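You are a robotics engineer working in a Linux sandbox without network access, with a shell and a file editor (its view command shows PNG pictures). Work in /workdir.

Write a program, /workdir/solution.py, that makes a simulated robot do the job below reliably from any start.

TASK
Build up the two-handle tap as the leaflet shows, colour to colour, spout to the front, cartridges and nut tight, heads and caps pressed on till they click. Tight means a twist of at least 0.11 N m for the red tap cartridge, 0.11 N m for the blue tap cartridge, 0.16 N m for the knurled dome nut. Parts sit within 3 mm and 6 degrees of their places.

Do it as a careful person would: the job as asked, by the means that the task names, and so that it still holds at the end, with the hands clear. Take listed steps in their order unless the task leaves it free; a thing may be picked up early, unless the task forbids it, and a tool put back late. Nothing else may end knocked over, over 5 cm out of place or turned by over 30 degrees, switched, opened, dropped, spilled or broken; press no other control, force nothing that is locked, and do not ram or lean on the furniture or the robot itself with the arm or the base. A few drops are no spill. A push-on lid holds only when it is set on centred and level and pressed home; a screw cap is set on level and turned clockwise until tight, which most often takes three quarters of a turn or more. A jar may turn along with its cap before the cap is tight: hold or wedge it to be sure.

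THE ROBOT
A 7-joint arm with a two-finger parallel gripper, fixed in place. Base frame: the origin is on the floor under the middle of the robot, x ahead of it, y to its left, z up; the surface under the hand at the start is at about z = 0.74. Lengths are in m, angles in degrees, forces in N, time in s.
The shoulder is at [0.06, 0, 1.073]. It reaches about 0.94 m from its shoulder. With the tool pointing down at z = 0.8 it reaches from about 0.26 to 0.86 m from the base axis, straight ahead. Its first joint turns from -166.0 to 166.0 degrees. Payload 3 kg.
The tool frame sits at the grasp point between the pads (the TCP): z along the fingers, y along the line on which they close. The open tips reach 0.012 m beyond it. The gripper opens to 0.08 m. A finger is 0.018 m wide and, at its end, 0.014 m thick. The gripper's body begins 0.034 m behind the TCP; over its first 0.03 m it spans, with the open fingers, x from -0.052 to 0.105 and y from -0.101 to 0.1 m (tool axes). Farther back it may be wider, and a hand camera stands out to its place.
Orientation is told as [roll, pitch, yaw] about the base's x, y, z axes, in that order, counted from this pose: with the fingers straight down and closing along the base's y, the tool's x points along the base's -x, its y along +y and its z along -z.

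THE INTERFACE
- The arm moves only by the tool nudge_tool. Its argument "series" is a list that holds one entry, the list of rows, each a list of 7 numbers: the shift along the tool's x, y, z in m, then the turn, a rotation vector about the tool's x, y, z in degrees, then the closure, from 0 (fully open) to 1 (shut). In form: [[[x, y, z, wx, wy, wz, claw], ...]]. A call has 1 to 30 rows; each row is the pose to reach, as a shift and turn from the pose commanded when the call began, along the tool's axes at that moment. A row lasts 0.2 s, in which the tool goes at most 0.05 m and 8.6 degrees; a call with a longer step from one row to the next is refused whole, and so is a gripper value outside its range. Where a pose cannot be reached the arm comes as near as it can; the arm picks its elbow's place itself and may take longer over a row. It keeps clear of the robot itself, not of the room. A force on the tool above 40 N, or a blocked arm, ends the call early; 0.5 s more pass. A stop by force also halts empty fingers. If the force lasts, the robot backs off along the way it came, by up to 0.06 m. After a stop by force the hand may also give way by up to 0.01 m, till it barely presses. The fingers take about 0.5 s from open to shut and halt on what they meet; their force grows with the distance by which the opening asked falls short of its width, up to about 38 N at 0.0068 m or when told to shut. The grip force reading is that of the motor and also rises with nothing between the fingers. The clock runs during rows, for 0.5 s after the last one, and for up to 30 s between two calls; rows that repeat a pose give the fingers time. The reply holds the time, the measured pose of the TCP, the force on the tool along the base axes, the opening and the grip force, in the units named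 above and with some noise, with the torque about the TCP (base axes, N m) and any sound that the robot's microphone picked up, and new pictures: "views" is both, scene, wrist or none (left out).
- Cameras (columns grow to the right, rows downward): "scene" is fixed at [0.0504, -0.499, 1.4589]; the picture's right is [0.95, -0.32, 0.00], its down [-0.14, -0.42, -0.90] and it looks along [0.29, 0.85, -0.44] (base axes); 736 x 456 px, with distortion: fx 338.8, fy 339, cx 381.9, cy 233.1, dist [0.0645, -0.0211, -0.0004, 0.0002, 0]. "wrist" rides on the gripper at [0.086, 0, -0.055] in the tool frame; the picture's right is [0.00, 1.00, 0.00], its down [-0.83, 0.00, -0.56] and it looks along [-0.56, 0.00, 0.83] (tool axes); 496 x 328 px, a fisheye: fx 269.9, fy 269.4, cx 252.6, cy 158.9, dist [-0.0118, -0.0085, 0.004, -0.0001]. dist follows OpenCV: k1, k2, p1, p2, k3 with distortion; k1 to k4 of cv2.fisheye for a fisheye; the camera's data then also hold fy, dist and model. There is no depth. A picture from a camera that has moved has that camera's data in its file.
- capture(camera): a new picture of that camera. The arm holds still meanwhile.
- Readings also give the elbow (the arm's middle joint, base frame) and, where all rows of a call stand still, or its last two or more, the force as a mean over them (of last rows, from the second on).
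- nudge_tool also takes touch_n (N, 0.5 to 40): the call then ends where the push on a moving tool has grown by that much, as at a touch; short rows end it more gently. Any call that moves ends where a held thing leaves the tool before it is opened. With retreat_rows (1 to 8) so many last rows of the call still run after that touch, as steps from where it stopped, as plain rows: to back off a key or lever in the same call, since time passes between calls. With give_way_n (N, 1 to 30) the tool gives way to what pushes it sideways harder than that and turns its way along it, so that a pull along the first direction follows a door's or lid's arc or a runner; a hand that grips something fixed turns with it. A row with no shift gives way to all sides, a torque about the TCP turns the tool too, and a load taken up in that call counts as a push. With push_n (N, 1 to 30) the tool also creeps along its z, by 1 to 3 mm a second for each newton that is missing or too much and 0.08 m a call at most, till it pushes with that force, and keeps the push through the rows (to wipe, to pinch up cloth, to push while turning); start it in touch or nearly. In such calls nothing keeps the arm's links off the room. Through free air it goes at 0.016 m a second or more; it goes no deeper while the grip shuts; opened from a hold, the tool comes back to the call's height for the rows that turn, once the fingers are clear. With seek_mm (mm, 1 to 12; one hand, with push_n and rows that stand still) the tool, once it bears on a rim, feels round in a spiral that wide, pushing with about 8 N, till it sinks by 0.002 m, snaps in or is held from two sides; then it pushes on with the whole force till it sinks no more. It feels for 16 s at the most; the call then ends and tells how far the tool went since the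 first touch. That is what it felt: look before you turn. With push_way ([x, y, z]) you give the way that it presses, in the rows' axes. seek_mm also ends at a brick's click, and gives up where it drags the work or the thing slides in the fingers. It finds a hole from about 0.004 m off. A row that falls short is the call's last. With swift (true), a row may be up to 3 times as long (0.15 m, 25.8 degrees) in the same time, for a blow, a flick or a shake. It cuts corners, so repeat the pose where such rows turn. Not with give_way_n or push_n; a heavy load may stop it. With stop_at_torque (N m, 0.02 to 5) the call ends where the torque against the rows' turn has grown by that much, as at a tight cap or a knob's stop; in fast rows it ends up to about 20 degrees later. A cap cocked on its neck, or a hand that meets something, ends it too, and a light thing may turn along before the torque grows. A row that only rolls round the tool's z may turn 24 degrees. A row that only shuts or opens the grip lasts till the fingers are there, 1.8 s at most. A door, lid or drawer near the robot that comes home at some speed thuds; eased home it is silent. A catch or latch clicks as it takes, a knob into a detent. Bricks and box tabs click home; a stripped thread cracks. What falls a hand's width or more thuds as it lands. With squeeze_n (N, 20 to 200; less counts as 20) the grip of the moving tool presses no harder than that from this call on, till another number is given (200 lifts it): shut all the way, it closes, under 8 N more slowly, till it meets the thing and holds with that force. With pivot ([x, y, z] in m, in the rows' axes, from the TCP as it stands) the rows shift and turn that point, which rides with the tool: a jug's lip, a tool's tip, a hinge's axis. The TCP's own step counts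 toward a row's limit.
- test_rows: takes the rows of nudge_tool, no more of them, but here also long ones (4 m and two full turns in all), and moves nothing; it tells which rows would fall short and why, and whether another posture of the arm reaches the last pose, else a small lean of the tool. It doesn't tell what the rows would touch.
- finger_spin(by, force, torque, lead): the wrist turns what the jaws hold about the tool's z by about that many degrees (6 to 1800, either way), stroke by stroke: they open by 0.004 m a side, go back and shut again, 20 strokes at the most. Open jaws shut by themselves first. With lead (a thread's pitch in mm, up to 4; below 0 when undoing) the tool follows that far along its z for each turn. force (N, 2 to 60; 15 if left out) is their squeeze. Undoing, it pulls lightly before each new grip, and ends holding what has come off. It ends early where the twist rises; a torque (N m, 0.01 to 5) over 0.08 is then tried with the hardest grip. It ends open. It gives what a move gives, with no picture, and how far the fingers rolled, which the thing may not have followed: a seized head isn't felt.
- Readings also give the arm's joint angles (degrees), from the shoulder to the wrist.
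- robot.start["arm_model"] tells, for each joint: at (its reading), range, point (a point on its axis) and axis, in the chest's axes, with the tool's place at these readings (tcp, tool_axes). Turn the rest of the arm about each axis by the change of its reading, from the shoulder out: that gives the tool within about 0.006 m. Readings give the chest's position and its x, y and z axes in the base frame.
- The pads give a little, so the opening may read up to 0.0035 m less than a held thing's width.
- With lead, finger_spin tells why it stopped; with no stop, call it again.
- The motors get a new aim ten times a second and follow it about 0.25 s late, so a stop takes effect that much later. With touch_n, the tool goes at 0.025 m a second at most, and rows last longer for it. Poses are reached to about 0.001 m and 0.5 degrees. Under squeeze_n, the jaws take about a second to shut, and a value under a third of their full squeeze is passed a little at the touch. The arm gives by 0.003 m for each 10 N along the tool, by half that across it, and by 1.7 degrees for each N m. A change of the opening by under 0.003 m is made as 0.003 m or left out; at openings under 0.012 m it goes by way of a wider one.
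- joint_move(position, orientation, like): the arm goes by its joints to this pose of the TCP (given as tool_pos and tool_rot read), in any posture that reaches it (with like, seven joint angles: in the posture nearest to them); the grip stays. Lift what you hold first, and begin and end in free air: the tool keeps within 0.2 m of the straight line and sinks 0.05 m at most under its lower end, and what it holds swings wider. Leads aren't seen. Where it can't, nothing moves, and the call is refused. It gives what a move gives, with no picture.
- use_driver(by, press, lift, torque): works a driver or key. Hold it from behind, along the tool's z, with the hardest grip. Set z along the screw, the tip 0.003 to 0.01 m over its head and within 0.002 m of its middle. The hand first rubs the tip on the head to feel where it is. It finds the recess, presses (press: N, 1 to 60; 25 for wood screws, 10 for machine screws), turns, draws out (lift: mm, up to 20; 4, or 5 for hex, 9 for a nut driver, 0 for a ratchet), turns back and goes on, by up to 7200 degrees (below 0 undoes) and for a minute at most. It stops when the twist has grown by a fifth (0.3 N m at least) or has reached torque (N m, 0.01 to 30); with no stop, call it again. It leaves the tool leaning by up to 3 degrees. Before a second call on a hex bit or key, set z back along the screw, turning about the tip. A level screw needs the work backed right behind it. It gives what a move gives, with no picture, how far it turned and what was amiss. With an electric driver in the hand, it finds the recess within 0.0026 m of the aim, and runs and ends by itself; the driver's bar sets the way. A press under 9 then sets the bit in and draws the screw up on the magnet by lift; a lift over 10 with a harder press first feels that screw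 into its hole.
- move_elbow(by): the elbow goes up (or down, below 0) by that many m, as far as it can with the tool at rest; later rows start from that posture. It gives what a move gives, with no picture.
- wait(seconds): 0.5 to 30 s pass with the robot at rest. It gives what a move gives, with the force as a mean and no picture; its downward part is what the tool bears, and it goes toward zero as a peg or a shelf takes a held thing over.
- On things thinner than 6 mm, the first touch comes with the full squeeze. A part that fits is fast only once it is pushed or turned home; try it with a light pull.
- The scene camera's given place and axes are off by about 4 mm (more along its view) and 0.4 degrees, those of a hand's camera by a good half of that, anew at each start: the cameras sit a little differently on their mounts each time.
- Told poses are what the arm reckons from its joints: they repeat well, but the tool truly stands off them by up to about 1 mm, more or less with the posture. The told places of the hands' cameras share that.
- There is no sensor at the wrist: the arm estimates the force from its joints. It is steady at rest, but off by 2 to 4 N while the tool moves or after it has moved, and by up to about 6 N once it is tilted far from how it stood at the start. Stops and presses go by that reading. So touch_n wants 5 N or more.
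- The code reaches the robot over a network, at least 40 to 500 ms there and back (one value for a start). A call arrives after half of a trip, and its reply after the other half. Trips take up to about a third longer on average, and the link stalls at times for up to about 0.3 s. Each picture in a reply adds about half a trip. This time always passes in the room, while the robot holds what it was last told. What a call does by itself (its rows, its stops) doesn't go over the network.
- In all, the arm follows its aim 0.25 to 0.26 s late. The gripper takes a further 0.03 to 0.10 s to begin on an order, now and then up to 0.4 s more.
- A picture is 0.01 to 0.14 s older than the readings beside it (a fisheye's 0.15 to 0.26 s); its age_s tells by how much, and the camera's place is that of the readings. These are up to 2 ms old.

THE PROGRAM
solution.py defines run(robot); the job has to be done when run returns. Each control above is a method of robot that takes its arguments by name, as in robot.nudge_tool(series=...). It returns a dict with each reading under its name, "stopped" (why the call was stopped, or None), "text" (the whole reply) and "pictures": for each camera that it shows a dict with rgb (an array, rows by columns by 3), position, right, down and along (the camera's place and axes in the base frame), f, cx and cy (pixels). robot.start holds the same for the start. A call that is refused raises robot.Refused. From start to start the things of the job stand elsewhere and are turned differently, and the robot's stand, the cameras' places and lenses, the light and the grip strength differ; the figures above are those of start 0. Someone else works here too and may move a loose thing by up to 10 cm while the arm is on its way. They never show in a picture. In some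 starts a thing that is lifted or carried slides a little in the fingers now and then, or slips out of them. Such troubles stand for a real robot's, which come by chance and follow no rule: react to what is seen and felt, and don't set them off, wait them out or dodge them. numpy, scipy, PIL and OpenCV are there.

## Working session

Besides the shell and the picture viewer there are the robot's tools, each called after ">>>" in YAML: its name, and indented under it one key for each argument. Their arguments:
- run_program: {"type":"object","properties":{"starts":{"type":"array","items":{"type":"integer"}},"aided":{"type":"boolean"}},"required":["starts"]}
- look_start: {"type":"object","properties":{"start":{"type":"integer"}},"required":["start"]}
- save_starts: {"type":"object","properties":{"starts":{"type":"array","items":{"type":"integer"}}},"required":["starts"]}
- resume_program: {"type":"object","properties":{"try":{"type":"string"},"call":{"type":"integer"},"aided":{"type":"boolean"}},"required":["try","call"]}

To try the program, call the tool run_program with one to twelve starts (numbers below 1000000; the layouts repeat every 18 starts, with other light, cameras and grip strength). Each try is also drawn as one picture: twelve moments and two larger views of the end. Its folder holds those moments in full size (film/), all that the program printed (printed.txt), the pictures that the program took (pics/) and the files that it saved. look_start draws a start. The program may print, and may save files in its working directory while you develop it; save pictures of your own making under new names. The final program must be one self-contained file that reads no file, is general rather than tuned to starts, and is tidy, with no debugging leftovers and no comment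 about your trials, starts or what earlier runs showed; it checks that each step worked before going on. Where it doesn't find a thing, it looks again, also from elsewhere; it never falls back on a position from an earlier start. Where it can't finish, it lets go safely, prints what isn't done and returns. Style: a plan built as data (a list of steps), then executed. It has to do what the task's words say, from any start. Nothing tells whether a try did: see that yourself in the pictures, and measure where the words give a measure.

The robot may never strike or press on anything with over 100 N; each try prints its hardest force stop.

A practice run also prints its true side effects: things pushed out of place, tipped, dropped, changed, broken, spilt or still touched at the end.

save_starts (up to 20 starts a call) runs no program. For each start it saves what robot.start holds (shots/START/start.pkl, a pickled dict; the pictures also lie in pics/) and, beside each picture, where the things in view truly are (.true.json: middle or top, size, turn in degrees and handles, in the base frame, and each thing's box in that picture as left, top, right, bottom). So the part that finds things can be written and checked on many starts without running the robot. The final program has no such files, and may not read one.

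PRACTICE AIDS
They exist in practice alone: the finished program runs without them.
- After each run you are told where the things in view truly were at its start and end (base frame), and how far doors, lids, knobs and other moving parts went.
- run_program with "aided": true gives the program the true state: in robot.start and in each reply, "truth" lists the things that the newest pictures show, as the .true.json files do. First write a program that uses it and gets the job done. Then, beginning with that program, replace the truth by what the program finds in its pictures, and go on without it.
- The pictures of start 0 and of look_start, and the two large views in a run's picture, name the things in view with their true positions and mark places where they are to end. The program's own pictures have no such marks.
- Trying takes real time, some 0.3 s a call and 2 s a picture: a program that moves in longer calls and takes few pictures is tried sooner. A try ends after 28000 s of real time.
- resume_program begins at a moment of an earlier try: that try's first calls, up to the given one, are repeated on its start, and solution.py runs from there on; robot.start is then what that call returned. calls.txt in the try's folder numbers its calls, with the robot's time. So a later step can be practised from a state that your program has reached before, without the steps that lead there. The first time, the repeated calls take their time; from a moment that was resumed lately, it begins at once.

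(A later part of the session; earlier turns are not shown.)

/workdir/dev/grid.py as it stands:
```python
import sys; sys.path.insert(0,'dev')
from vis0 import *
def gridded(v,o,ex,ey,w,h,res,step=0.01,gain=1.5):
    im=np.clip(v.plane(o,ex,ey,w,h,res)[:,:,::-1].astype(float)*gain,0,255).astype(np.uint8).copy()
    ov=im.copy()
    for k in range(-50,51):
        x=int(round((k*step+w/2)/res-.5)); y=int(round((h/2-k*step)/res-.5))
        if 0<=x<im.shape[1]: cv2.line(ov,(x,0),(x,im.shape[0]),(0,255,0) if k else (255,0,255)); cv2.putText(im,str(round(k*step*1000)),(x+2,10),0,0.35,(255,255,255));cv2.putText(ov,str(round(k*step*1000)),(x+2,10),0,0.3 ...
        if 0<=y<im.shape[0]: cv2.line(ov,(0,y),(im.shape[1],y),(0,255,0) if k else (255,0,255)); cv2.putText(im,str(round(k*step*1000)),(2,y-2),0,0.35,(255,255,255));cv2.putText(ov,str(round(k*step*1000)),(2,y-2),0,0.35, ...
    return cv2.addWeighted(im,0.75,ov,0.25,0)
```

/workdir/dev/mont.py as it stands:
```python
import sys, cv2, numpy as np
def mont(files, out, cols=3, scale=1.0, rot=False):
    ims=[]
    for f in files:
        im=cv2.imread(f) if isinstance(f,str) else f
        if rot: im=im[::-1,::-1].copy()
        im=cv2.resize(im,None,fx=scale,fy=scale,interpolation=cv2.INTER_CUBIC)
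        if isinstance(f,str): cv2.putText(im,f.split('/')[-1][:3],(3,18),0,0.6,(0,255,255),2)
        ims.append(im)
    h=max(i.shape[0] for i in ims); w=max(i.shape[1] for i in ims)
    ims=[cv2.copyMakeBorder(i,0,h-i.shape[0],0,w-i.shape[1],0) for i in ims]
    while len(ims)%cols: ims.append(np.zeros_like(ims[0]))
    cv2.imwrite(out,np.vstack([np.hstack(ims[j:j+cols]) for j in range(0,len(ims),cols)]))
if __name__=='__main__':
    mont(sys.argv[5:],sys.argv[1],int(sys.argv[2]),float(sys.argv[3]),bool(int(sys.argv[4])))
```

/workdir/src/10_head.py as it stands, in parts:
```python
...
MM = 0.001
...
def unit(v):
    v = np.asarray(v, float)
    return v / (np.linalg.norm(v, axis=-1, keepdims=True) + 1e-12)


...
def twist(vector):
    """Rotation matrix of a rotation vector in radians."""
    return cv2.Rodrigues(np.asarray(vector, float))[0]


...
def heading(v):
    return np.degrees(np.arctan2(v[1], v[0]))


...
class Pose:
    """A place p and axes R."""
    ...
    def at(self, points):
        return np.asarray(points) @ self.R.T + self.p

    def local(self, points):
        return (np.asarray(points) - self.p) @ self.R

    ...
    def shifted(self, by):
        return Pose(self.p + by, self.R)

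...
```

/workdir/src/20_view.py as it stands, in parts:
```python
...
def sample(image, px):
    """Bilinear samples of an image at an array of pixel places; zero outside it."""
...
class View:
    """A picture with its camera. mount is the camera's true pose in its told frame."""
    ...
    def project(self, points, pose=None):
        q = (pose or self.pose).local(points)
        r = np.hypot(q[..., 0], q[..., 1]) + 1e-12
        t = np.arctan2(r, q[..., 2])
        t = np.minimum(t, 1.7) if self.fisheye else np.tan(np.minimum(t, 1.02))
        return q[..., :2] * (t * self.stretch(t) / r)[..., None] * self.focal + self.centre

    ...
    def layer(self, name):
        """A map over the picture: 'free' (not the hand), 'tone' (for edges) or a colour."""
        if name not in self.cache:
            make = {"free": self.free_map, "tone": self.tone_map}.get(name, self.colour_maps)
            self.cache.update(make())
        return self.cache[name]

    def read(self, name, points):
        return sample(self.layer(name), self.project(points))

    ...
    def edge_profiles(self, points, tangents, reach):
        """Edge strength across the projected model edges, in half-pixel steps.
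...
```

View /workdir/dev/m.png

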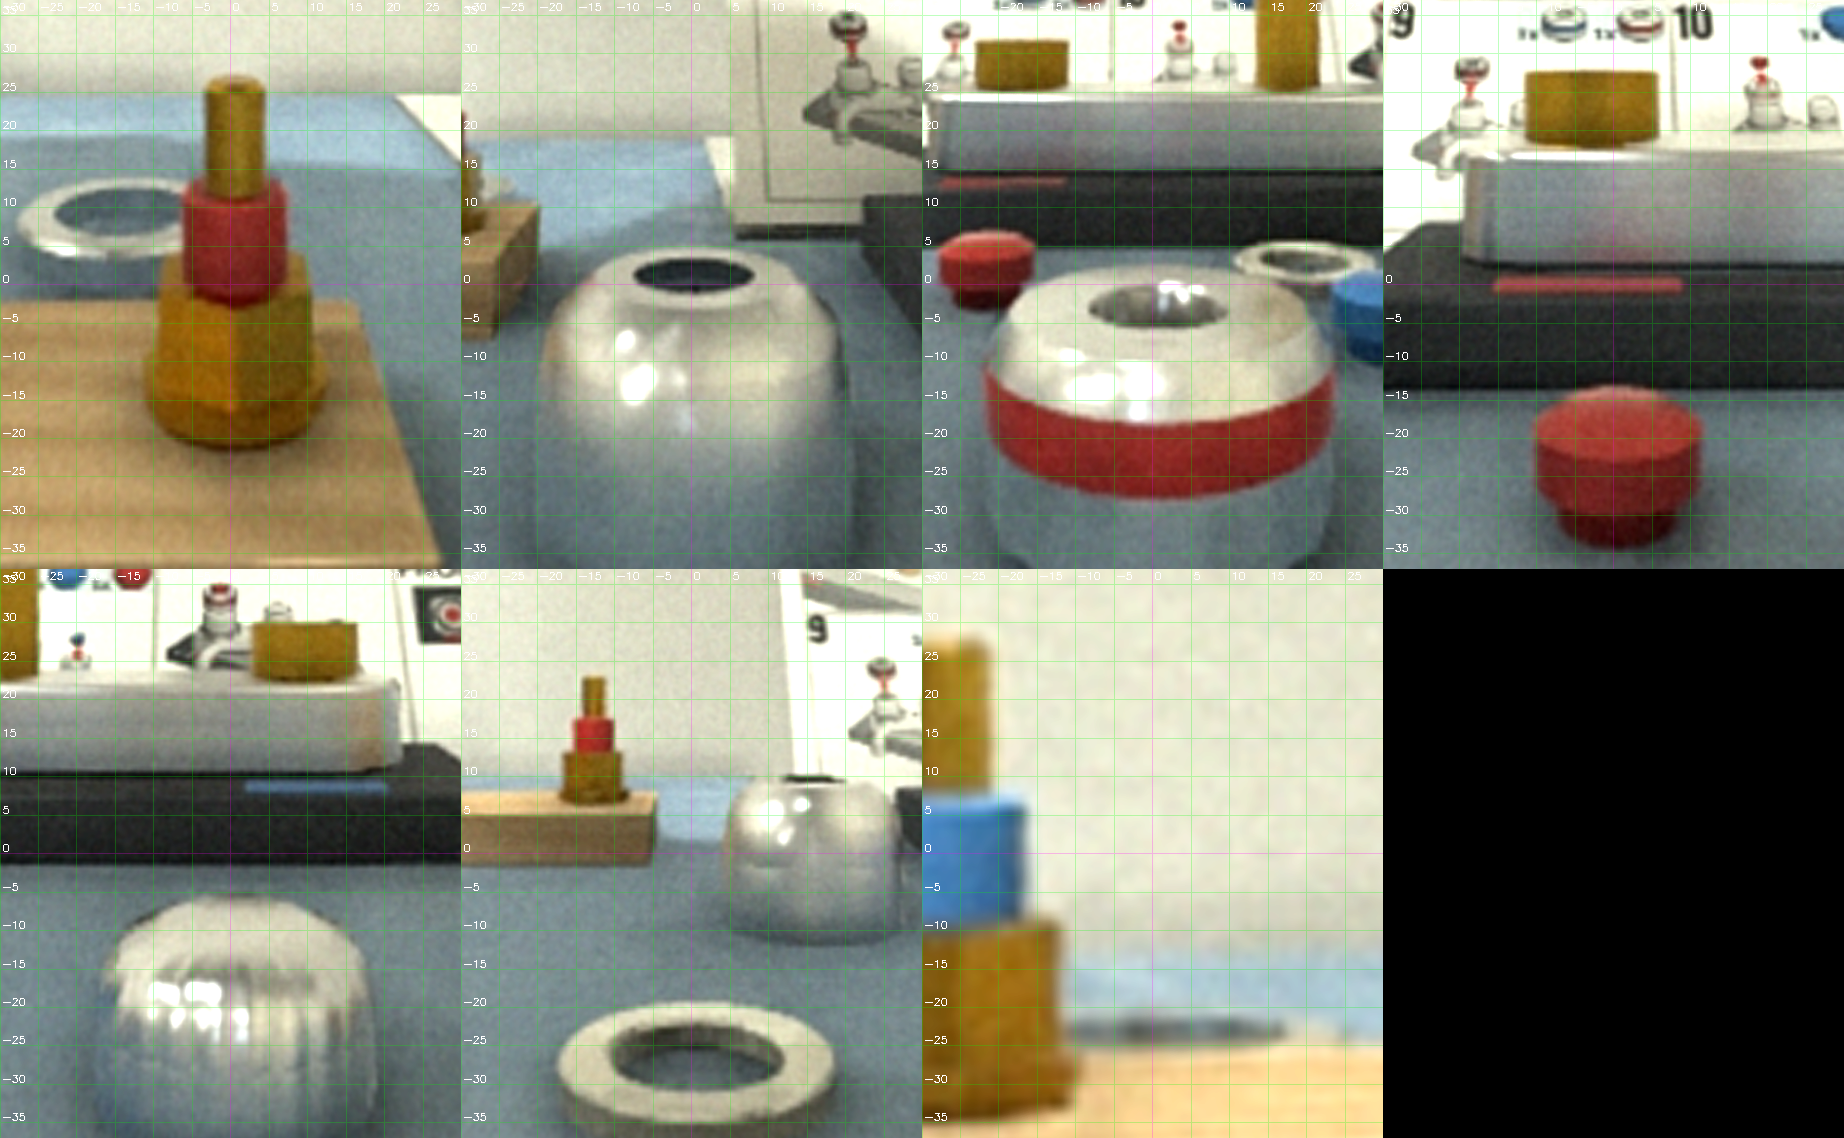

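```bash
cd /workdir; cat > src/30_fit.py <<'EOF'

# ---------------------------------------------------------------- shapes and their fit to pictures

class Lathe:
    """A turned solid. profile is a closed polygon of (radius, height); rims and walls are the
    corners and sides of it, by number, that show as edges; marks are further painted circles."""

    GRID = 0.25 * MM

    def __init__(self, profile, rims, walls, marks=(), at=(0, 0, 0)):
        self.profile, self.at = np.array(profile) * MM, np.array(at) * MM
        self.circles = [self.profile[i] for i in rims] + [np.array(m) * MM for m in marks]
        self.walls = [self.profile[[i, (i + 1) % len(profile)]] for i in walls]
        self.radius, self.height = self.profile.max(0)
        cells = (self.profile / self.GRID).round().astype(np.int32)
        solid = np.zeros(cells.max(0)[::-1] + 3, np.uint8)
        cv2.fillPoly(solid, [cells], 1)
        self.solid = cv2.erode(solid, np.ones((3, 3), np.uint8)).astype(bool)

    def holds(self, points):
        q = points - self.at
        r = np.minimum(np.hypot(q[..., 0], q[..., 1]) / self.GRID + 0.5, self.solid.shape[1] - 1)
        z = np.clip(q[..., 2] / self.GRID + 0.5, -1, self.solid.shape[0] - 1)
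        return self.solid[np.floor(z).astype(int), r.astype(int)]

    def outline(self, eye):
        """Points and tangents of all edges for an eye at this place, hidden ones included."""
        eye, points, tangents = eye - self.at, [], []
        for r, z in self.circles:
            t = np.linspace(0, 2 * np.pi, max(16, int(2 * np.pi * r / (1.8 * MM))), endpoint=False)
            points.append(np.stack([r * np.cos(t), r * np.sin(t), z + 0 * t], 1))
            tangents.append(np.stack([-np.sin(t), np.cos(t), 0 * t], 1))
        for (r0, z0), (r1, z1) in self.walls:
            cosine = (r0 + (eye[2] - z0) * (r1 - r0) / (z1 - z0)) / (np.hypot(*eye[:2]) + 1e-9)
            if abs(cosine) >= 1:
                continue
            count = max(1, int(np.hypot(r1 - r0, z1 - z0) / (1.5 * MM)))
            for t in np.arctan2(eye[1], eye[0]) + np.array([-1, 1]) * np.arccos(cosine):
                a, b = (np.array([r * np.cos(t), r * np.sin(t), z]) for r, z in ((r0, z0), (r1, z1)))
                points.append(a + (b - a) * ((np.arange(count) + 0.5) / count)[:, None])
                tangents.append(np.tile(unit(b - a), (count, 1)))
        return np.concatenate(points) + self.at, np.concatenate(tangents)


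class Lines:
    """Straight painted or sharp edges, given as pairs of end points."""

    def __init__(self, pairs, spacing=3):
        points, tangents = [], []
        for a, b in np.array(pairs, float):
            count = max(2, int(np.linalg.norm(b - a) / spacing))
            points.append((a + (b - a) * ((np.arange(count) + 1) / (count + 1))[:, None]) * MM)
            tangents.append(np.tile(unit(b - a), (count, 1)))
        self.points, self.tangents = np.concatenate(points), np.concatenate(tangents)

    def holds(self, points):
        return np.zeros(points.shape[:-1], bool)

    def outline(self, eye):
        return self.points, self.tangents


class Shape:
    """A rigid thing made of pieces that may hide each other."""

    STEPS = np.geomspace(0.8, 70, 26)[:, None] * MM

    def __init__(self, *pieces):
        self.pieces = pieces

    def edges(self, view, pose):
        """Points and tangents, in the shape's own frame, of the edges that the view can show."""
        eye = pose.local(view.pose.p)
        points, tangents = map(np.concatenate, zip(*(piece.outline(eye) for piece in self.pieces)))
        sight = unit(eye - points)
        rays = points[:, None] + sight[:, None] * self.STEPS
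        seen = ~np.any([piece.holds(rays).any(1) for piece in self.pieces], 0)
        seen &= np.abs(np.sum(sight * tangents, 1)) < 0.97
        return points[seen], tangents[seen]


def edge_worth(strength):
    """From 0 for picture grain to 1 for a clear edge."""
    return strength ** 2 / (strength ** 2 + 0.16 ** 2)


def agreement(shape, pose, view):
    """How well the shape's edges show in the view (0 to 1), and the share of them that is in sight."""
    points, tangents = shape.edges(view, pose)
    _, _, strength, seen = view.edge_profiles(pose.at(points), tangents @ pose.R.T, 3)
    if seen.sum() < 8:
        return 0.0, 0.0
    worth = edge_worth(strength[seen])
    on, off = worth[:, 5:8].max(1), np.minimum(worth[:, :2].max(1), worth[:, -2:].max(1))
    return float(np.mean(on - 0.5 * off)), float(seen.mean())


def fit(shape, views, place, spread, reaches=(4, 3, 2, 1.5, 1.5)):
    """Parameters x with which the shape at place(x, view) lies best on the pictures' edges.

    spread is the size that each parameter is expected to have; reaches are the widths, in
    pixels, in which edges are looked for, round by round.
    """
    spread = np.asarray(spread, float)
    x = np.zeros(len(spread))
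    for reach in reaches:
        slopes, gaps, weights = [], [], []
        for view in views:
            pose = place(x, view)
            points, tangents = shape.edges(view, pose)
            px, normal, strength, seen = view.edge_profiles(pose.at(points), tangents @ pose.R.T, reach + 0.5)
            offsets = np.linspace(-reach - 0.5, reach + 0.5, strength.shape[1])
            left, mid, right = strength[:, :-2], strength[:, 1:-1], strength[:, 2:]
            merit = (mid >= left) * (mid > right) * edge_worth(mid / 2) * np.exp(-(offsets[1:-1] / reach) ** 2)
            pick = np.arange(len(px)), merit.argmax(1)
            bend = np.minimum(left[pick] - 2 * mid[pick] + right[pick], -1e-6)
            gaps.append(offsets[1:-1][pick[1]] + np.clip(0.25 * (left[pick] - right[pick]) / bend, -0.25, 0.25))
            weights.append(edge_worth(mid[pick]) * (merit[pick] > 0) * seen)
            moved = [view.project(place(x + 0.01 * step, view).at(points)) for step in np.diag(spread)]
            slopes.append(np.stack([np.sum((m - px) * normal, 1) * 100 for m in moved], 1))
        slope, gap, weight = map(np.concatenate, (slopes, gaps, weights))
        step = np.zeros(len(x))
        for _ in range(5):
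            w = weight / (1 + ((gap - slope @ step) / (0.33 * reach)) ** 2)
            step = np.linalg.solve(slope.T * w @ slope + np.eye(len(x)), slope.T @ (w * gap) - x / spread)
        x = x + step * spread
    return x


def best_shift(shape, pose, views, shifts):
    """Merits of the shape's edges for small shifts of its pose, summed over the views."""
    total = np.zeros(len(shifts))
    for view in views:
        points, tangents = shape.edges(view, pose)
        points, tangents = pose.at(points), tangents @ pose.R.T
        px = view.project(points)
        across = unit(view.project(points + 1e-4 * tangents) - px)[:, ::-1] * [1, -1]
        moved = view.project(points + shifts[:, None])
        tone = view.layer("tone")
        strength = np.linalg.norm(sample(tone, moved + across) - sample(tone, moved - across), axis=-1)
        free = sample(view.layer("free"), moved) > 0.99
        total += np.sum(np.where(free, edge_worth(strength), 0.2), 1) / len(px)
    return total / len(views)


def disc_grid(radius, step, a=X, b=Y):
    ticks = np.arange(-int(radius / step), int(radius / step) + 1) * step
    return np.array([i * a + j * b for i in ticks for j in ticks if np.hypot(i, j) <= radius * 1.01])

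EOF
cat > dev/dv.py <<'EOF'
import pickle,glob,sys,time,json,os
sys.path.insert(0,'/workdir/dev')
from mont import mont
def load_src(upto='99'):
    g=sys._getframe(1).f_globals
    for f in sorted(glob.glob('/workdir/src/*.py')):
        if os.path.basename(f)[:2]<=upto: exec(compile(open(f).read(),f,'exec'),g)
    exec(HELP,g)
HELP='''
def rot_of(rpy): return Rotation.from_euler('xyz', rpy, degrees=True).as_matrix() @ np.diag([-1.0,1,-1])
def mkview(r,mount=None): return View(r['pictures']['wrist'],Pose(r['tool_pos'],rot_of(r['tool_rot'])),r['gripper_width'],mount)
def overlay(view,items,half=None,size=420,gain=1.5,centre=None):
    px=[view.project(p.at(s.edges(view,p)[0])) for s,p in items]
    allp=np.concatenate(px) if px else np.array([centre])
    c=(allp.min(0)+allp.max(0))/2 if centre is None else np.array(centre); half=half or (allp.max(0)-allp.min(0)).max()*0.6+6
    k=size/(2*half); M=np.array([[k,0,size/2-k*c[0]],[0,k,size/2-k*c[1]]])
    im=cv2.warpAffine(np.clip(view.rgb[:,:,::-1]*gain,0,255).astype(np.uint8),M,(size,size),flags=cv2.INTER_CUBIC)
    for q,col in zip(px,itertools.cycle([(0,255,0),(255,0,255),(0,255,255)])):
        for p in q@M[:,:2].T+M[:,2]: cv2.circle(im,(int(p[0]*16),int(p[1]*16)),16,col,-1,cv2.LINE_AA,4)
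    return im
'''
EOF
cat > dev/tomo.py <<'EOF'
from dv import *
load_src('30')
def tomo(views,pose,rmax,z0,z1,res=0.25,k=3):
    r=np.arange(1,rmax,res)*MM; z=np.arange(z1,z0,-res)*MM; t=np.linspace(0,2*np.pi,48,endpoint=False)
    P=pose.at(np.stack(np.broadcast_arrays(r[None,:,None]*np.cos(t),r[None,:,None]*np.sin(t),z[:,None,None]),-1))
    T=np.stack([-np.sin(t),np.cos(t),0*t],1)@pose.R.T; tot=0
    for v in views:
        px=v.project(P); n=unit(v.project(P+1e-4*T)-px)[...,::-1]*[1,-1]*0.7
        s=np.linalg.norm(sample(v.layer('tone'),px+n)-sample(v.layer('tone'),px-n),axis=-1)
        tot=tot+edge_worth(s).mean(-1)
    tot/=len(views)
    from scipy.ndimage import maximum_filter
    pk=np.argwhere((tot==maximum_filter(tot,9))&(tot>0.25))
    print('   peaks',sorted([(round(tot[i,j],2).item(),round(r[j]*1e3,2).item(),round(z[i]*1e3,2).item()) for i,j in pk],reverse=True)[:9])
    return cv2.resize(cv2.applyColorMap((tot/0.8*255).clip(0,255).astype(np.uint8),cv2.COLORMAP_INFERNO),None,fx=k,fy=k)
EOF
cat > src/35_parts.py <<'EOF'
TABLE=0.74
def rectangle(x0, x1, y0, y1, z):
    corners = [(x0, y0, z), (x1, y0, z), (x1, y1, z), (x0, y1, z)]
    return list(zip(corners, corners[1:] + corners[:1]))
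BOSS=[(10,0),(15.5,0),(15.5,15),(10,15)]
TAP=Shape(Lathe(BOSS,[1,2,3],[1],at=(-90,0,40)),Lathe(BOSS,[1,2,3],[1],at=(90,0,40)),
  Lathe([(0,0),(11,0),(11,51),(5.5,51),(5.5,66),(0,66)],[1,4],[1],at=(0,0,40)),
  Lines(rectangle(-108,-72,-47,-36,16)+rectangle(72,108,-47,-36,16)))
EOF
cat > dev/t1.py <<'EOF'
from tomo import *
load_src('35')
for st in (8,0,6):
    L=pickle.load(open(f'runs/007_start{st}/log.pkl','rb')); c=np.load(f'dev/corr{st}.npy'); mount=Pose(c[:3],twist(c[3:]))
    tap=Pose(*L[0][1]); V=[mkview(r,mount) for n,r in L if n=='tap']
    place=lambda x,v: Pose(tap.p+x[:3],twist([0,0,x[3]])@tap.R)
    x=fit(TAP,V,place,[.005,.005,.005,.02],(8,6,4,3,2,1.5,1.5)); tap=place(x,0); print(st,tap.p,heading(tap.R[:,0]),[round(agreement(TAP,tap,v)[0],2) for v in V])
    for pc in TAP.pieces:
        x=fit(Shape(pc),V,lambda x,v: tap@Pose(x),[.002]*3,(2,1.5,1.5)); print('  piece',(x*1e3).round(2))
    ims=[tomo(V,tap@Pose([u,0,0]),20,30,115,k=2) for u in (-.09,0,.09)]
mont([overlay(V[i],[(TAP,tap)],size=900) for i in (0,9)],'dev/m.png',2)
cv2.imwrite('dev/m2.png',np.hstack(ims))
EOF
python3 dev/t1.py
```

```text
8 [0.35030224 0.62520269 0.74322521] -0.06289265675622033 [0.6, 0.65, 0.62, 0.64, 0.63, 0.62, 0.69, 0.67, 0.67, 0.66]
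  piece [-0.08  0.08 -0.13]
  piece [ 0.32  0.1  -0.09]
  piece [-0.45  0.7  -0.5 ]
  piece [ 0.06 -0.13 -1.41]
   peaks [(0.8199999928474426, 10.0, 54.75), (0.800000011920929, 15.75, 54.75), (0.5799999833106995, 16.0, 40.75), (0.41999998688697815, 3.25, 63.0), (0.4099999964237213, 6.0, 50.0), (0.38999998569488525, 1.75, 67.25), (0.3799999952316284, 1.0, 58.5), (0.36000001430511475, 1.0, 51.0), (0.3499999940395355, 1.0, 71.5)]
   peaks [(0.7699999809265137, 4.75, 102.75), (0.7200000286102295, 9.25, 89.5), (0.6700000166893005, 10.75, 88.25), (0.5299999713897705, 10.5, 39.5), (0.5, 1.0, 106.75), (0.5, 1.0, 88.5), (0.49000000953674316, 6.25, 91.5), (0.47999998927116394, 1.75, 85.75), (0.4300000071525574, 6.5, 95.5)]
   peaks [(0.7699999809265137, 10.0, 55.0), (0.7599999904632568, 15.5, 55.25), (0.5600000023841858, 15.75, 40.5), (0.5400000214576721, 3.75, 64.0), (0.5299999713897705, 1.0, 66.75), (0.5099999904632568, 1.0, 62.0), (0.38999998569488525, 1.0, 51.0), (0.3799999952316284, 4.5, 49.75), (0.3700000047683716, 6.75, 46.5)]
0 [0.61863607 0.19454028 0.7440754 ] -45.04486785064407 [0.63, 0.64, 0.63, 0.65, 0.65, 0.64, 0.71, 0.71, 0.69, 0.68]
  piece [ 0.02 -0.07  0.03]
  piece [ 0.04 -0.05 -0.  ]
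  piece [ 0.23  0.93 -0.46]
  piece [ 0.02  4.27 -1.68]
   peaks [(0.8299999833106995, 10.0, 54.5), (0.8100000023841858, 15.5, 55.25), (0.6000000238418579, 16.0, 41.0), (0.47999998927116394, 1.25, 62.75), (0.4399999976158142, 6.0, 60.0), (0.4099999964237213, 7.25, 47.75), (0.4000000059604645, 4.75, 48.75), (0.4000000059604645, 1.0, 58.5), (0.3700000047683716, 2.0, 67.25)]
   peaks [(0.7900000214576721, 4.5, 102.5), (0.75, 9.25, 89.5), (0.6800000071525574, 10.75, 88.25), (0.550000011920929, 10.75, 40.0), (0.5299999713897705, 1.0, 85.25), (0.5199999809265137, 5.75, 90.25), (0.5099999904632568, 6.25, 91.75), (0.5, 1.25, 96.75), (0.47999998927116394, 2.0, 81.5)]
   peaks [(0.8100000023841858, 10.0, 54.75), (0.7799999713897705, 15.25, 55.75), (0.5799999833106995, 16.0, 41.25), (0.5199999809265137, 4.0, 64.25), (0.49000000953674316, 1.0, 66.75), (0.3700000047683716, 6.75, 47.75), (0.36000001430511475, 3.75, 48.75), (0.36000001430511475, 1.0, 81.5), (0.3499999940395355, 6.0, 70.0)]
6 [0.34964107 0.57505316 0.74328049] 0.11148398429336877 [0.63, 0.65, 0.63, 0.63, 0.67, 0.66, 0.72, 0.7, 0.69, 0.67]
  piece [-0.06  0.06 -0.16]
  piece [ 0.13 -0.06  0.08]
  piece [-0.37  0.42 -0.24]
  piece [-0.07  0.53  1.24]
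   peaks [(0.8299999833106995, 10.0, 54.75), (0.800000011920929, 15.75, 54.75), (0.6000000238418579, 16.0, 40.75), (0.44999998807907104, 7.25, 47.5), (0.44999998807907104, 1.0, 62.0), (0.4399999976158142, 5.25, 48.5), (0.4000000059604645, 1.0, 71.25), (0.4000000059604645, 1.0, 58.5), (0.38999998569488525, 6.75, 66.75)]
   peaks [(0.800000011920929, 4.75, 102.75), (0.7400000095367432, 9.25, 89.5), (0.6899999976158142, 10.75, 88.0), (0.5600000023841858, 10.75, 39.75), (0.5099999904632568, 2.25, 86.25), (0.5, 6.0, 90.5), (0.5, 1.0, 85.5), (0.5, 1.0, 84.0), (0.46000000834465027, 1.75, 81.5)]
   peaks [(0.8100000023841858, 10.0, 54.75), (0.7799999713897705, 15.25, 55.75), (0.5899999737739563, 15.75, 40.25), (0.5600000023841858, 3.5, 64.25), (0.5199999809265137, 1.0, 62.25), (0.5099999904632568, 1.75, 66.75), (0.44999998807907104, 4.75, 59.75), (0.44999998807907104, 3.25, 60.75), (0.44999998807907104, 2.0, 58.75)]
```

View /workdir/dev/m.png

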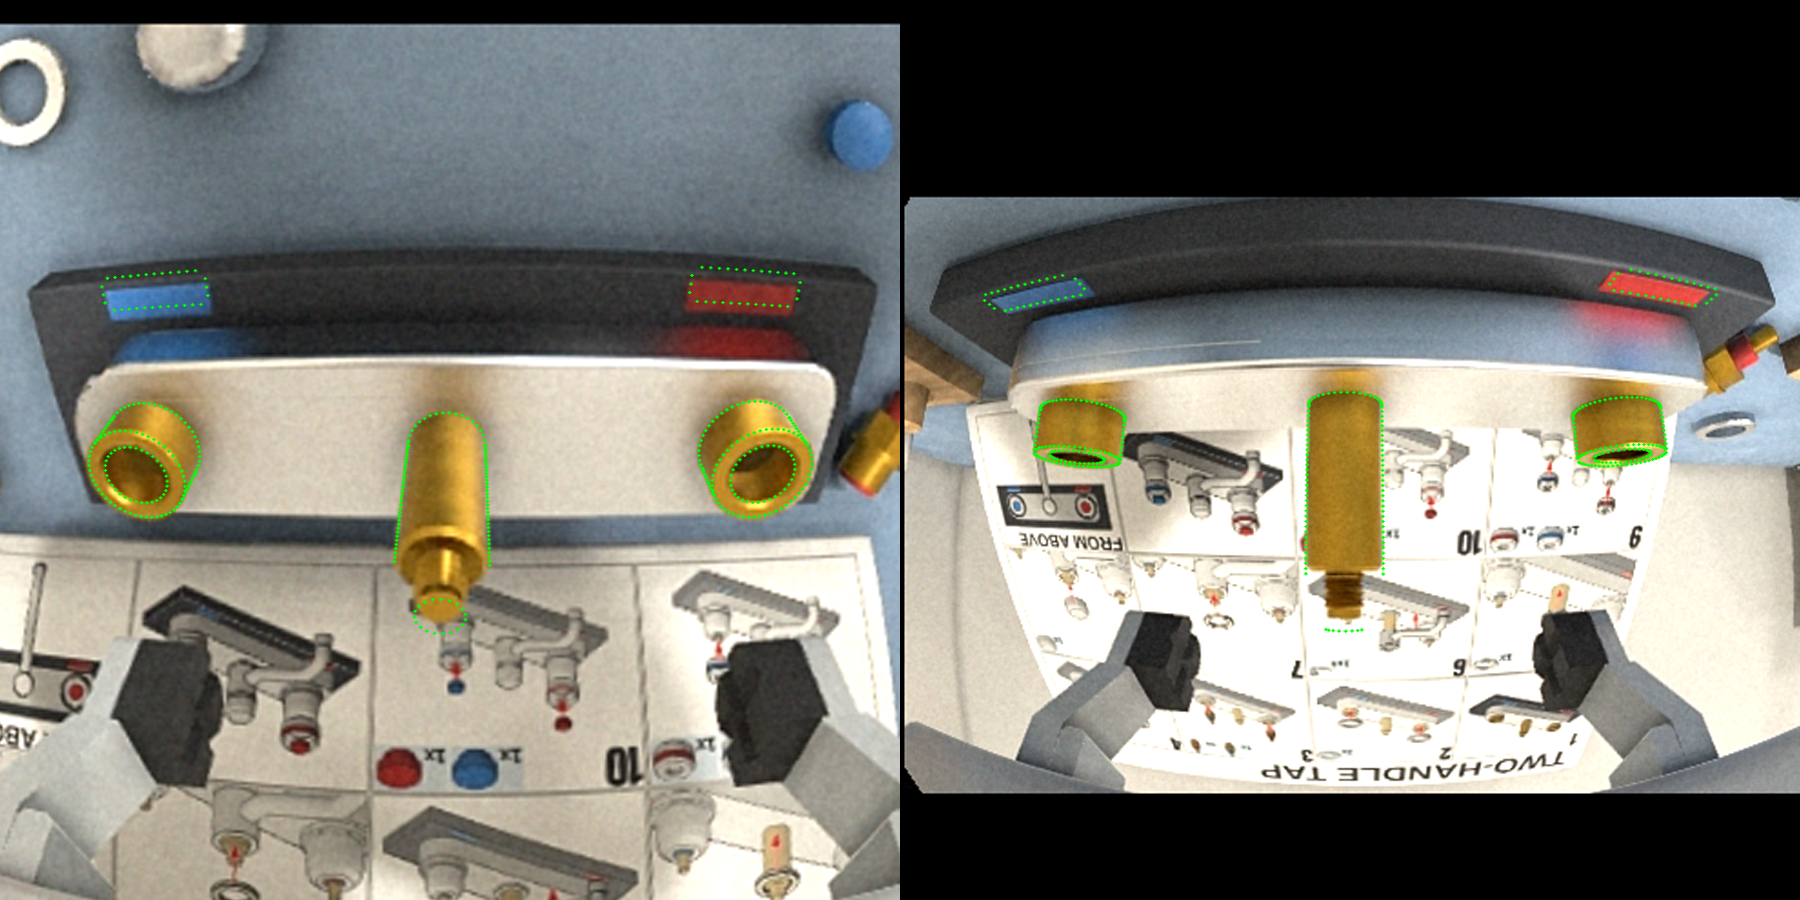

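```bash
cd /workdir; sed -i 's/round(tot\[i,j\],2).item()/round(float(tot[i,j]),2)/' dev/tomo.py; cat > src/35_parts.py <<'EOF'
TABLE=0.74
def rectangle(x0, x1, y0, y1, z):
    corners = [(x0, y0, z), (x1, y0, z), (x1, y1, z), (x0, y1, z)]
    return list(zip(corners, corners[1:] + corners[:1]))
BOSS=[(10,0),(15.7,0),(15.7,14.8),(10,14.8)]
TAP=Shape(Lathe(BOSS,[1,2,3],[1],at=(-90,0,44)),Lathe(BOSS,[1,2,3],[1],at=(90,0,44)),
  Lathe([(0,0),(10.8,0),(10.8,48.2),(9.3,49.6),(5.5,49.6),(5.5,62),(4.7,62.8),(0,62.8)],[1,2,6],[1],at=(0,0,44)),
  Lines(rectangle(-108,-72,-42,-31,16)+rectangle(72,108,-42,-31,16)))
PARTS={
 'red tap cartridge':Shape(Lathe([(0,0),(9,0),(9,13),(12,13),(12,16),(10.3,16),(10.3,28),(7,28),(7,40),(4,40),(4,54),(0,54)],[3,7,8,9,10],[7,9])),
 'valve shroud':Shape(Lathe([(8,30),(20.5,0),(20,18),(18,25),(13.5,32),(8,32)],[4,5],[])),
 'red tap head':Shape(Lathe([(0,0),(22,0),(22,22),(19,28),(9,28),(7.5,20),(0,20)],[3,4],[])),
 'red index cap':Shape(Lathe([(0,0),(7.5,0),(7.5,6),(11,6),(11,12.5),(0,14.5)],[3,4],[3])),
 'knurled dome nut':Shape(Lathe([(0,0),(18,0),(18,14),(15,20),(0,23.5)],[1,3],[1,2])),
 'glide ring':Shape(Lathe([(11.7,0),(18,0),(18,5),(11.7,5)],[2,3],[])),
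 'base ring':Shape(Lathe([(16.5,0),(25,0),(25,5),(22.5,8),(16.5,8)],[2,4],[]))}
EOF
cat > dev/t1.py <<'EOF'
from tomo import *
load_src('35')
for st in (0,6,8):
    L=pickle.load(open(f'runs/007_start{st}/log.pkl','rb')); c=np.load(f'dev/corr{st}.npy'); mount=Pose(c[:3],twist(c[3:]))
    tap=Pose(*L[0][1]); V=[mkview(r,mount) for n,r in L if n=='tap']
    place=lambda x,v: Pose(tap.p+x[:3],twist([0,0,x[3]])@tap.R)
    x=fit(Shape(*TAP.pieces[:3]),V,place,[.005,.005,.005,.02],(8,6,4,3,2,1.5,1.5)); tap=place(x,0); print(st,tap.p,heading(tap.R[:,0]),[round(agreement(TAP,tap,v)[0],2) for v in V])
    for pc in TAP.pieces:
        x=fit(Shape(pc),V,lambda x,v: tap@Pose(x),[.002]*3,(4,3,2,1.5,1.5)); print('  piece',(x*1e3).round(2))
    for name,seg in (('mfront',[((-108,-42,16),(-72,-42,16)),((108,-42,16),(72,-42,16))]),('mback',[((-108,-31,16),(-72,-31,16)),((108,-31,16),(72,-31,16))]),
        ('m108',[((108,-42,16),(108,-31,16))]),('m72',[((72,-42,16),(72,-31,16))]),('m-108',[((-108,-42,16),(-108,-31,16))]),('m-72',[((-72,-42,16),(-72,-31,16))]),
        ('pfront bottom',[((-130,-45,0),(130,-45,0))]),('pleft',[((-140,-42,16),(-140,20,16))]),('pright',[((140,-42,16),(140,20,16))])):
        x=fit(Shape(Lines(seg)),V,lambda x,v: tap@Pose(x),[.002]*3,(4,3,2,1.5,1.5)); print('  ',name,(x*1e3).round(2))
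ims=[]
for n,sh in PARTS.items():
    rs=[r for m,r in L if m==n]; V=[mkview(r,mount) for r in rs]
    if n=='base ring':
        c=np.array([0.079,0.733,0.744]); V=[mkview(r,mount) for m,r in L if m=='red tap cartridge']
    else: c=min([np.array(t['centre']) for t in rs[0]['truth'] if t['name']==n],key=lambda c:np.linalg.norm(V[0].project(c)-V[0].centre))
    p=Pose([c[0],c[1],0.743 if 'cart' in n else 0.74])
    x=fit(sh,V,lambda x,v:p.shifted(x),[.003,.003,.003]); print(n,(x*1e3).round(2)); p=p.shifted(x*[1,1,0])
    tomo(V,p,28,-3,58)
    ims+=[overlay(v,[(sh,p)],size=320) for v in V]
mont(ims,'dev/m.png',6)
EOF
python3 dev/t1.py
```

```text
0 [0.61864902 0.19456306 0.74005838] -45.02352655832188 [0.7, 0.7, 0.7, 0.7, 0.67, 0.69, 0.74, 0.73, 0.74, 0.68]
  piece [-0.03 -0.06  0.13]
  piece [ 0.06 -0.05  0.1 ]
  piece [ 0.08  0.33 -0.46]
  piece [ 0.03 -0.51  2.02]
   mfront [ 0.   -0.4   1.73]
   mback [ 0.   -0.63  2.36]
   m108 [ 0.35 -0.    2.37]
   m72 [-0.35 -0.    1.88]
   m-108 [-0.3  -0.    2.35]
   m-72 [ 0.53 -0.    2.03]
   pfront bottom [-0.    0.22  0.74]
   pleft [0.7  0.   0.97]
   pright [-0.44  0.    0.99]
6 [0.34966589 0.57510327 0.73926849] 0.13435137489705354 [0.69, 0.71, 0.72, 0.7, 0.68, 0.7, 0.74, 0.73, 0.73, 0.67]
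  piece [-0.12  0.05 -0.03]
  piece [ 0.09 -0.07  0.18]
  piece [ 0.07  0.27 -0.41]
  piece [ 0.07 -0.56  2.  ]
   mfront [ 0.   -0.42  1.62]
   mback [ 0.   -0.65  2.2 ]
   m108 [ 0.35 -0.    2.4 ]
   m72 [-0.18 -0.    1.77]
   m-108 [-0.49 -0.    1.84]
   m-72 [0.44 0.   1.52]
   pfront bottom [0.   0.26 0.63]
   pleft [0.28 0.   0.57]
   pright [-0.5   0.    1.15]
8 [0.35031703 0.62528898 0.73923938] -0.029296555958076387 [0.67, 0.69, 0.7, 0.69, 0.66, 0.67, 0.7, 0.72, 0.73, 0.69]
  piece [-0.13  0.06 -0.05]
  piece [ 0.3   0.05 -0.02]
  piece [ 0.04  0.43 -0.54]
  piece [ 0.12 -0.56  1.95]
   mfront [ 0.   -0.47  1.68]
   mback [-0.   -0.6   2.09]
   m108 [ 0.95 -0.    1.81]
   m72 [ 0.01 -0.    1.3 ]
   m-108 [-0.67 -0.    1.77]
   m-72 [ 0.34 -0.    1.43]
   pfront bottom [0.  0.1 1.3]
   pleft [0.13 0.   0.31]
   pright [0.21 0.   0.3 ]
red tap cartridge [ 0.62  0.54 -0.43]
   peaks [(0.74, 4.0, 52.25), (0.64, 7.25, 38.75), (0.61, 12.0, 13.5), (0.61, 7.25, 28.5), (0.58, 4.0, 39.5), (0.57, 7.25, 35.75), (0.57, 4.0, 47.25), (0.55, 10.0, 28.5), (0.47, 1.0, 24.0)]
valve shroud [-0.03  1.14 -1.23]
   peaks [(0.83, 7.75, 30.75), (0.43, 7.5, 26.75), (0.42, 7.75, 24.25), (0.41, 6.0, 33.25), (0.39, 13.25, 31.0), (0.33, 8.5, 35.0), (0.33, 1.25, 28.5), (0.33, 1.0, 33.0), (0.27, 4.75, 38.75)]
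red tap head [ 0.5   0.22 -0.63]
   peaks [(0.5, 8.75, 26.75), (0.49, 19.0, 27.5), (0.41, 22.25, 22.25), (0.41, 22.25, 14.25), (0.38, 8.25, 21.75), (0.38, 1.0, 2.25), (0.37, 2.25, 44.75), (0.37, 2.0, 34.75), (0.32, 1.0, 55.0)]
red index cap [ 0.26  0.09 -0.77]
   peaks [(0.8, 11.0, 11.75), (0.6, 11.5, 5.75), (0.54, 1.0, 57.75), (0.45, 1.75, 48.0), (0.38, 7.0, 30.0), (0.35, 6.0, 32.0), (0.34, 7.75, -0.5), (0.32, 10.75, 31.25), (0.32, 9.0, 47.75)]
knurled dome nut [ 0.35  0.39 -0.86]
   peaks [(0.34, 15.75, 18.0), (0.28, 1.0, 40.5), (0.27, 1.5, 56.5), (0.27, 1.0, 53.75), (0.26, 9.75, 39.0), (0.26, 1.25, 28.5)]
glide ring [ 0.36  0.55 -1.24]
   peaks [(0.8, 11.25, 3.75), (0.75, 18.0, 3.75), (0.51, 11.5, 0.0), (0.46, 18.5, 0.75), (0.29, 11.25, 11.0), (0.29, 9.75, 11.0), (0.28, 5.75, 9.0), (0.26, 1.0, 7.75), (0.25, 8.0, -1.75)]
base ring [ 0.56  0.74 -0.58]
   peaks [(0.7, 16.0, 6.75), (0.58, 25.25, 5.75), (0.36, 1.0, 33.75), (0.34, 1.0, 0.25), (0.32, 13.25, 0.25), (0.31, 1.0, 11.5), (0.3, 15.75, 0.5), (0.3, 7.75, 13.25), (0.3, 6.25, 13.25)]
```

View /workdir/dev/m.png

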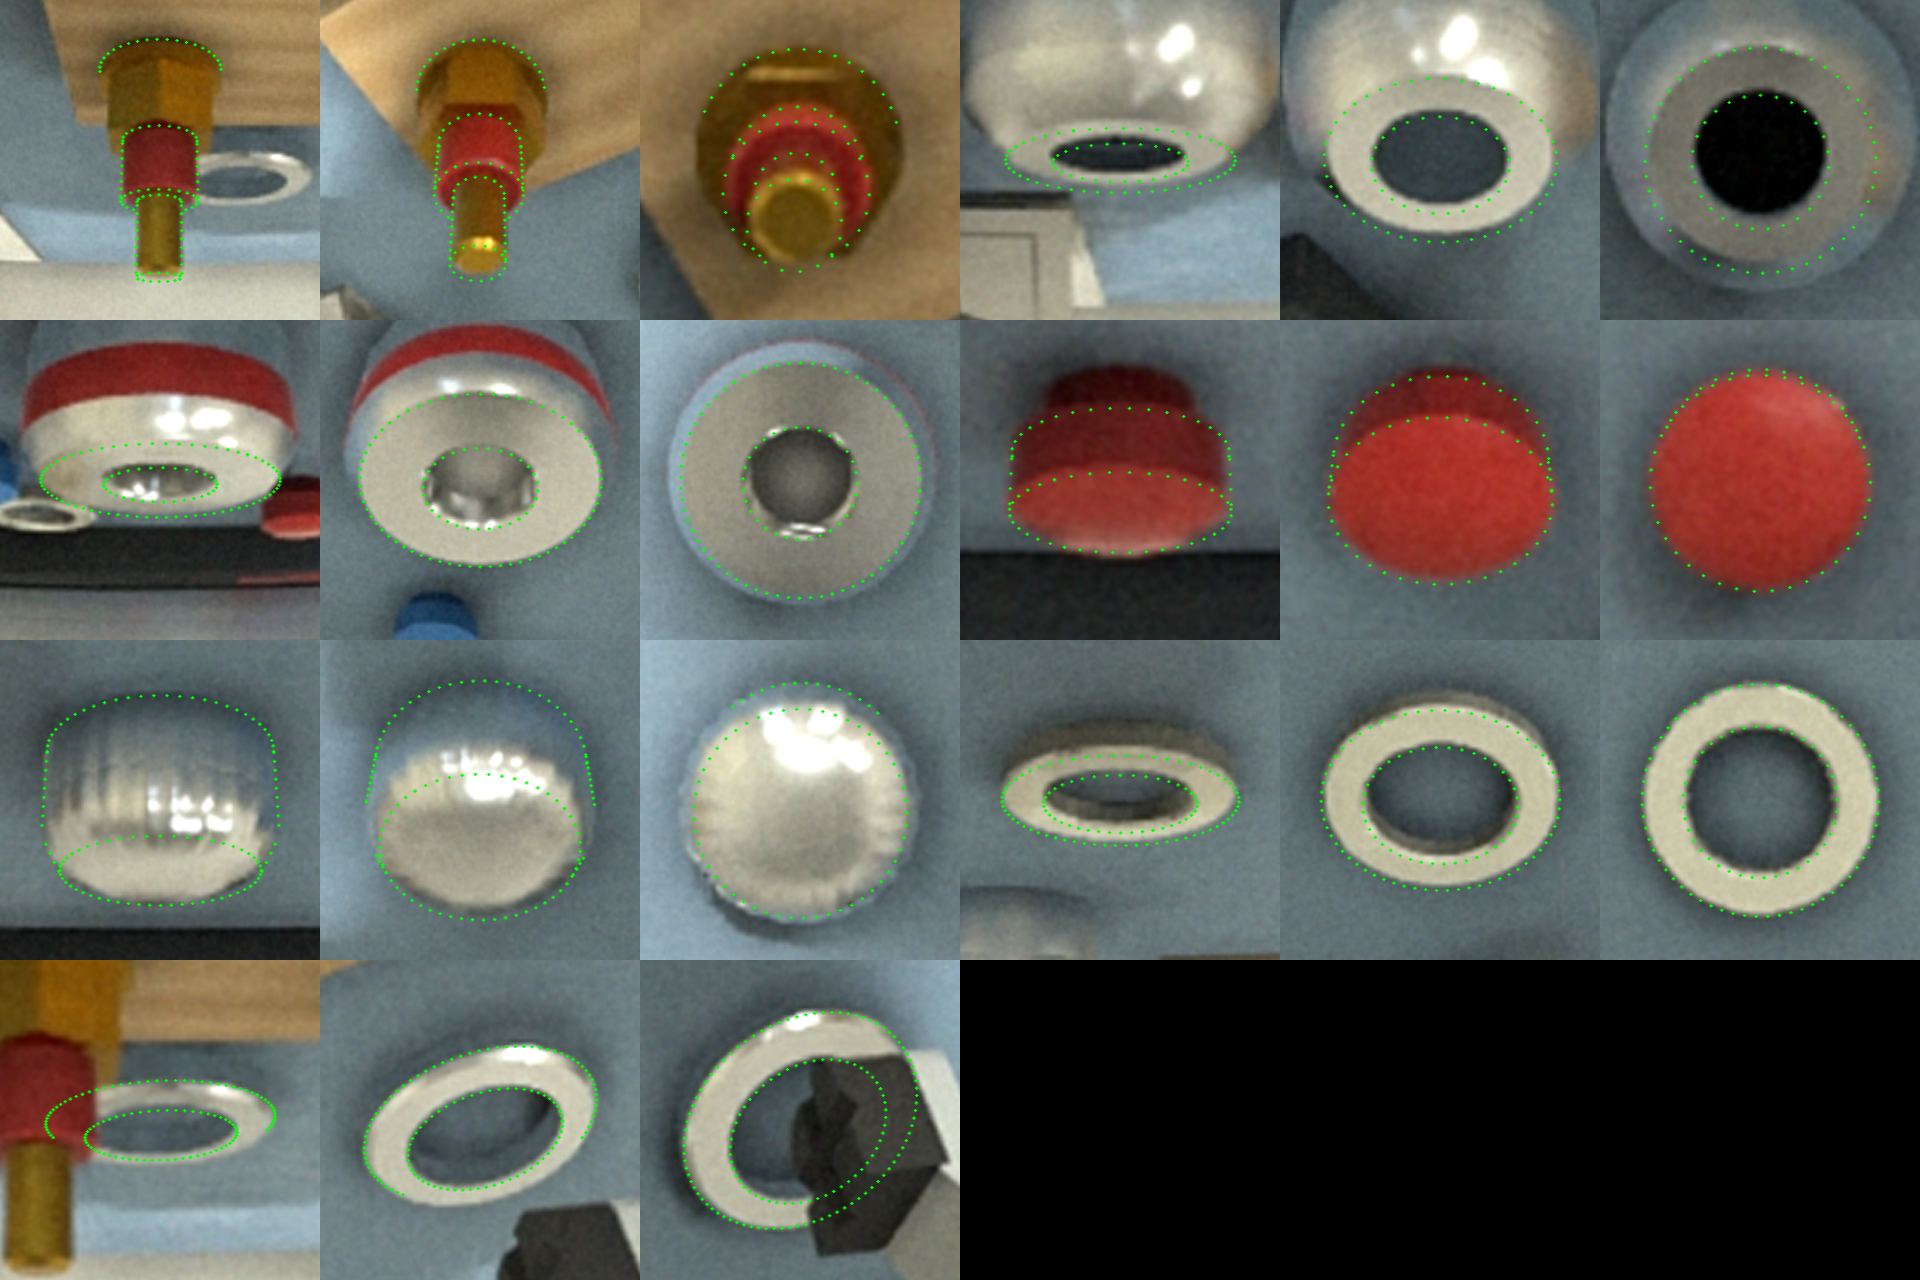

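```bash
cd /workdir; python3 - <<'EOF'
import sys; sys.path.insert(0,'dev')
from grid import *
corr=np.load('dev/corr6.npy')
L=pickle.load(open('runs/007_start6/log.pkl','rb'))
rs=[r for m,r in L if m=='spout']
for t in rs[0]['truth']+rs[-1]['truth']+[r for m,r in L if m=='cart'][0]['truth']+L[1][1]['truth']:
    if any(k in t['name'] for k in('spout','leaflet','block','tube')): print({k:v for k,v in t.items() if k!='box'})
yaw=np.radians(-8); d=np.array([np.sin(yaw),-np.cos(yaw),0]); hub=np.array([0.596,0.521,0.754])-0.08*d
ims=[gridded(View(rs[i]['pictures']['wrist'],corr),hub+0.08*d+[0,0,0.03],d,[0,0,1],0.24,0.12,0.00025,0.01,1.5) for i in (0,1)]
corr=np.load('dev/corr0.npy')
L0=pickle.load(open('runs/007_start0/log.pkl','rb'))
r0=[r for m,r in L0 if m=='spout']
yaw=np.radians(-20); d=np.array([np.cos(yaw),np.sin(yaw),0])
im2=[gridded(View(r0[i]['pictures']['wrist'],corr),[0.861,-0.102,0.755],[np.cos(np.radians(-110)),np.sin(np.radians(-110)),0],d,0.24,0.12,0.00025,0.01,1.5) for i in (1,)]
corr=np.load('dev/corr6.npy')
rc=[r for m,r in L if m=='cart']
v=View(rc[0]['pictures']['wrist'],corr)
a=np.radians(-120); d=np.array([np.cos(a),np.sin(a),0])
im3=gridded(v,[0.182,0.589,0.75],d,np.cross([0,0,1],d),0.12,0.06,0.000125,0.005,1.5)
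cv2.imwrite('dev/m.png',np.vstack([np.hstack(ims),np.hstack([im2[0],im3])]))
EOF
```

```text
{'name': 'swivel spout', 'centre': [0.596, 0.521, 0.794], 'size': [0.036, 0.196, 0.08], 'yaw': -8.0, 'tilt': 0, 'foot_top_z': [0.754, 0.834]}
{'name': 'spout rest', 'centre': [0.571, 0.517, 0.763], 'size': [0.06, 0.212, 0.046], 'yaw': -4.0, 'tilt': 0, 'foot_top_z': [0.74, 0.786]}
{'name': 'tap leaflet', 'centre': [0.379, 0.746, 0.873], 'size': [0.42, 0.193, 0.265], 'yaw': 0.0, 'tilt': 0, 'foot_top_z': [0.74, 1.005]}
{'name': 'swivel spout', 'centre': [0.596, 0.521, 0.794], 'size': [0.036, 0.196, 0.08], 'yaw': -8.0, 'tilt': 0, 'foot_top_z': [0.754, 0.834]}
{'name': 'spout rest', 'centre': [0.571, 0.517, 0.763], 'size': [0.06, 0.212, 0.046], 'yaw': -4.0, 'tilt': 0, 'foot_top_z': [0.74, 0.786]}
{'name': 'tap leaflet', 'centre': [0.379, 0.746, 0.873], 'size': [0.42, 0.193, 0.265], 'yaw': 0.0, 'tilt': 0, 'foot_top_z': [0.74, 1.005]}
{'name': 'swivel spout', 'centre': [0.596, 0.521, 0.794], 'size': [0.036, 0.196, 0.08], 'yaw': -8.0, 'tilt': 0, 'foot_top_z': [0.754, 0.834]}
{'name': 'valve block', 'centre': [0.094, 0.563, 0.748], 'size': [0.1, 0.056, 0.016], 'yaw': -9.0, 'tilt': 0, 'foot_top_z': [0.74, 0.756]}
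{'name': 'tap leaflet', 'centre': [0.379, 0.746, 0.873], 'size': [0.42, 0.193, 0.265], 'yaw': 0.0, 'tilt': 0, 'foot_top_z': [0.74, 1.005]}
{'name': 'swivel spout', 'centre': [0.596, 0.521, 0.794], 'size': [0.036, 0.196, 0.08], 'yaw': -8.0, 'tilt': 0, 'foot_top_z': [0.754, 0.834]}
{'name': 'tap leaflet', 'centre': [0.379, 0.746, 0.873], 'size': [0.42, 0.193, 0.265], 'yaw': 0.0, 'tilt': 0, 'foot_top_z': [0.74, 1.005]}
{'name': 'spout rest', 'centre': [0.571, 0.517, 0.763], 'size': [0.06, 0.212, 0.046], 'yaw': -4.0, 'tilt': 0, 'foot_top_z': [0.74, 0.786]}
```

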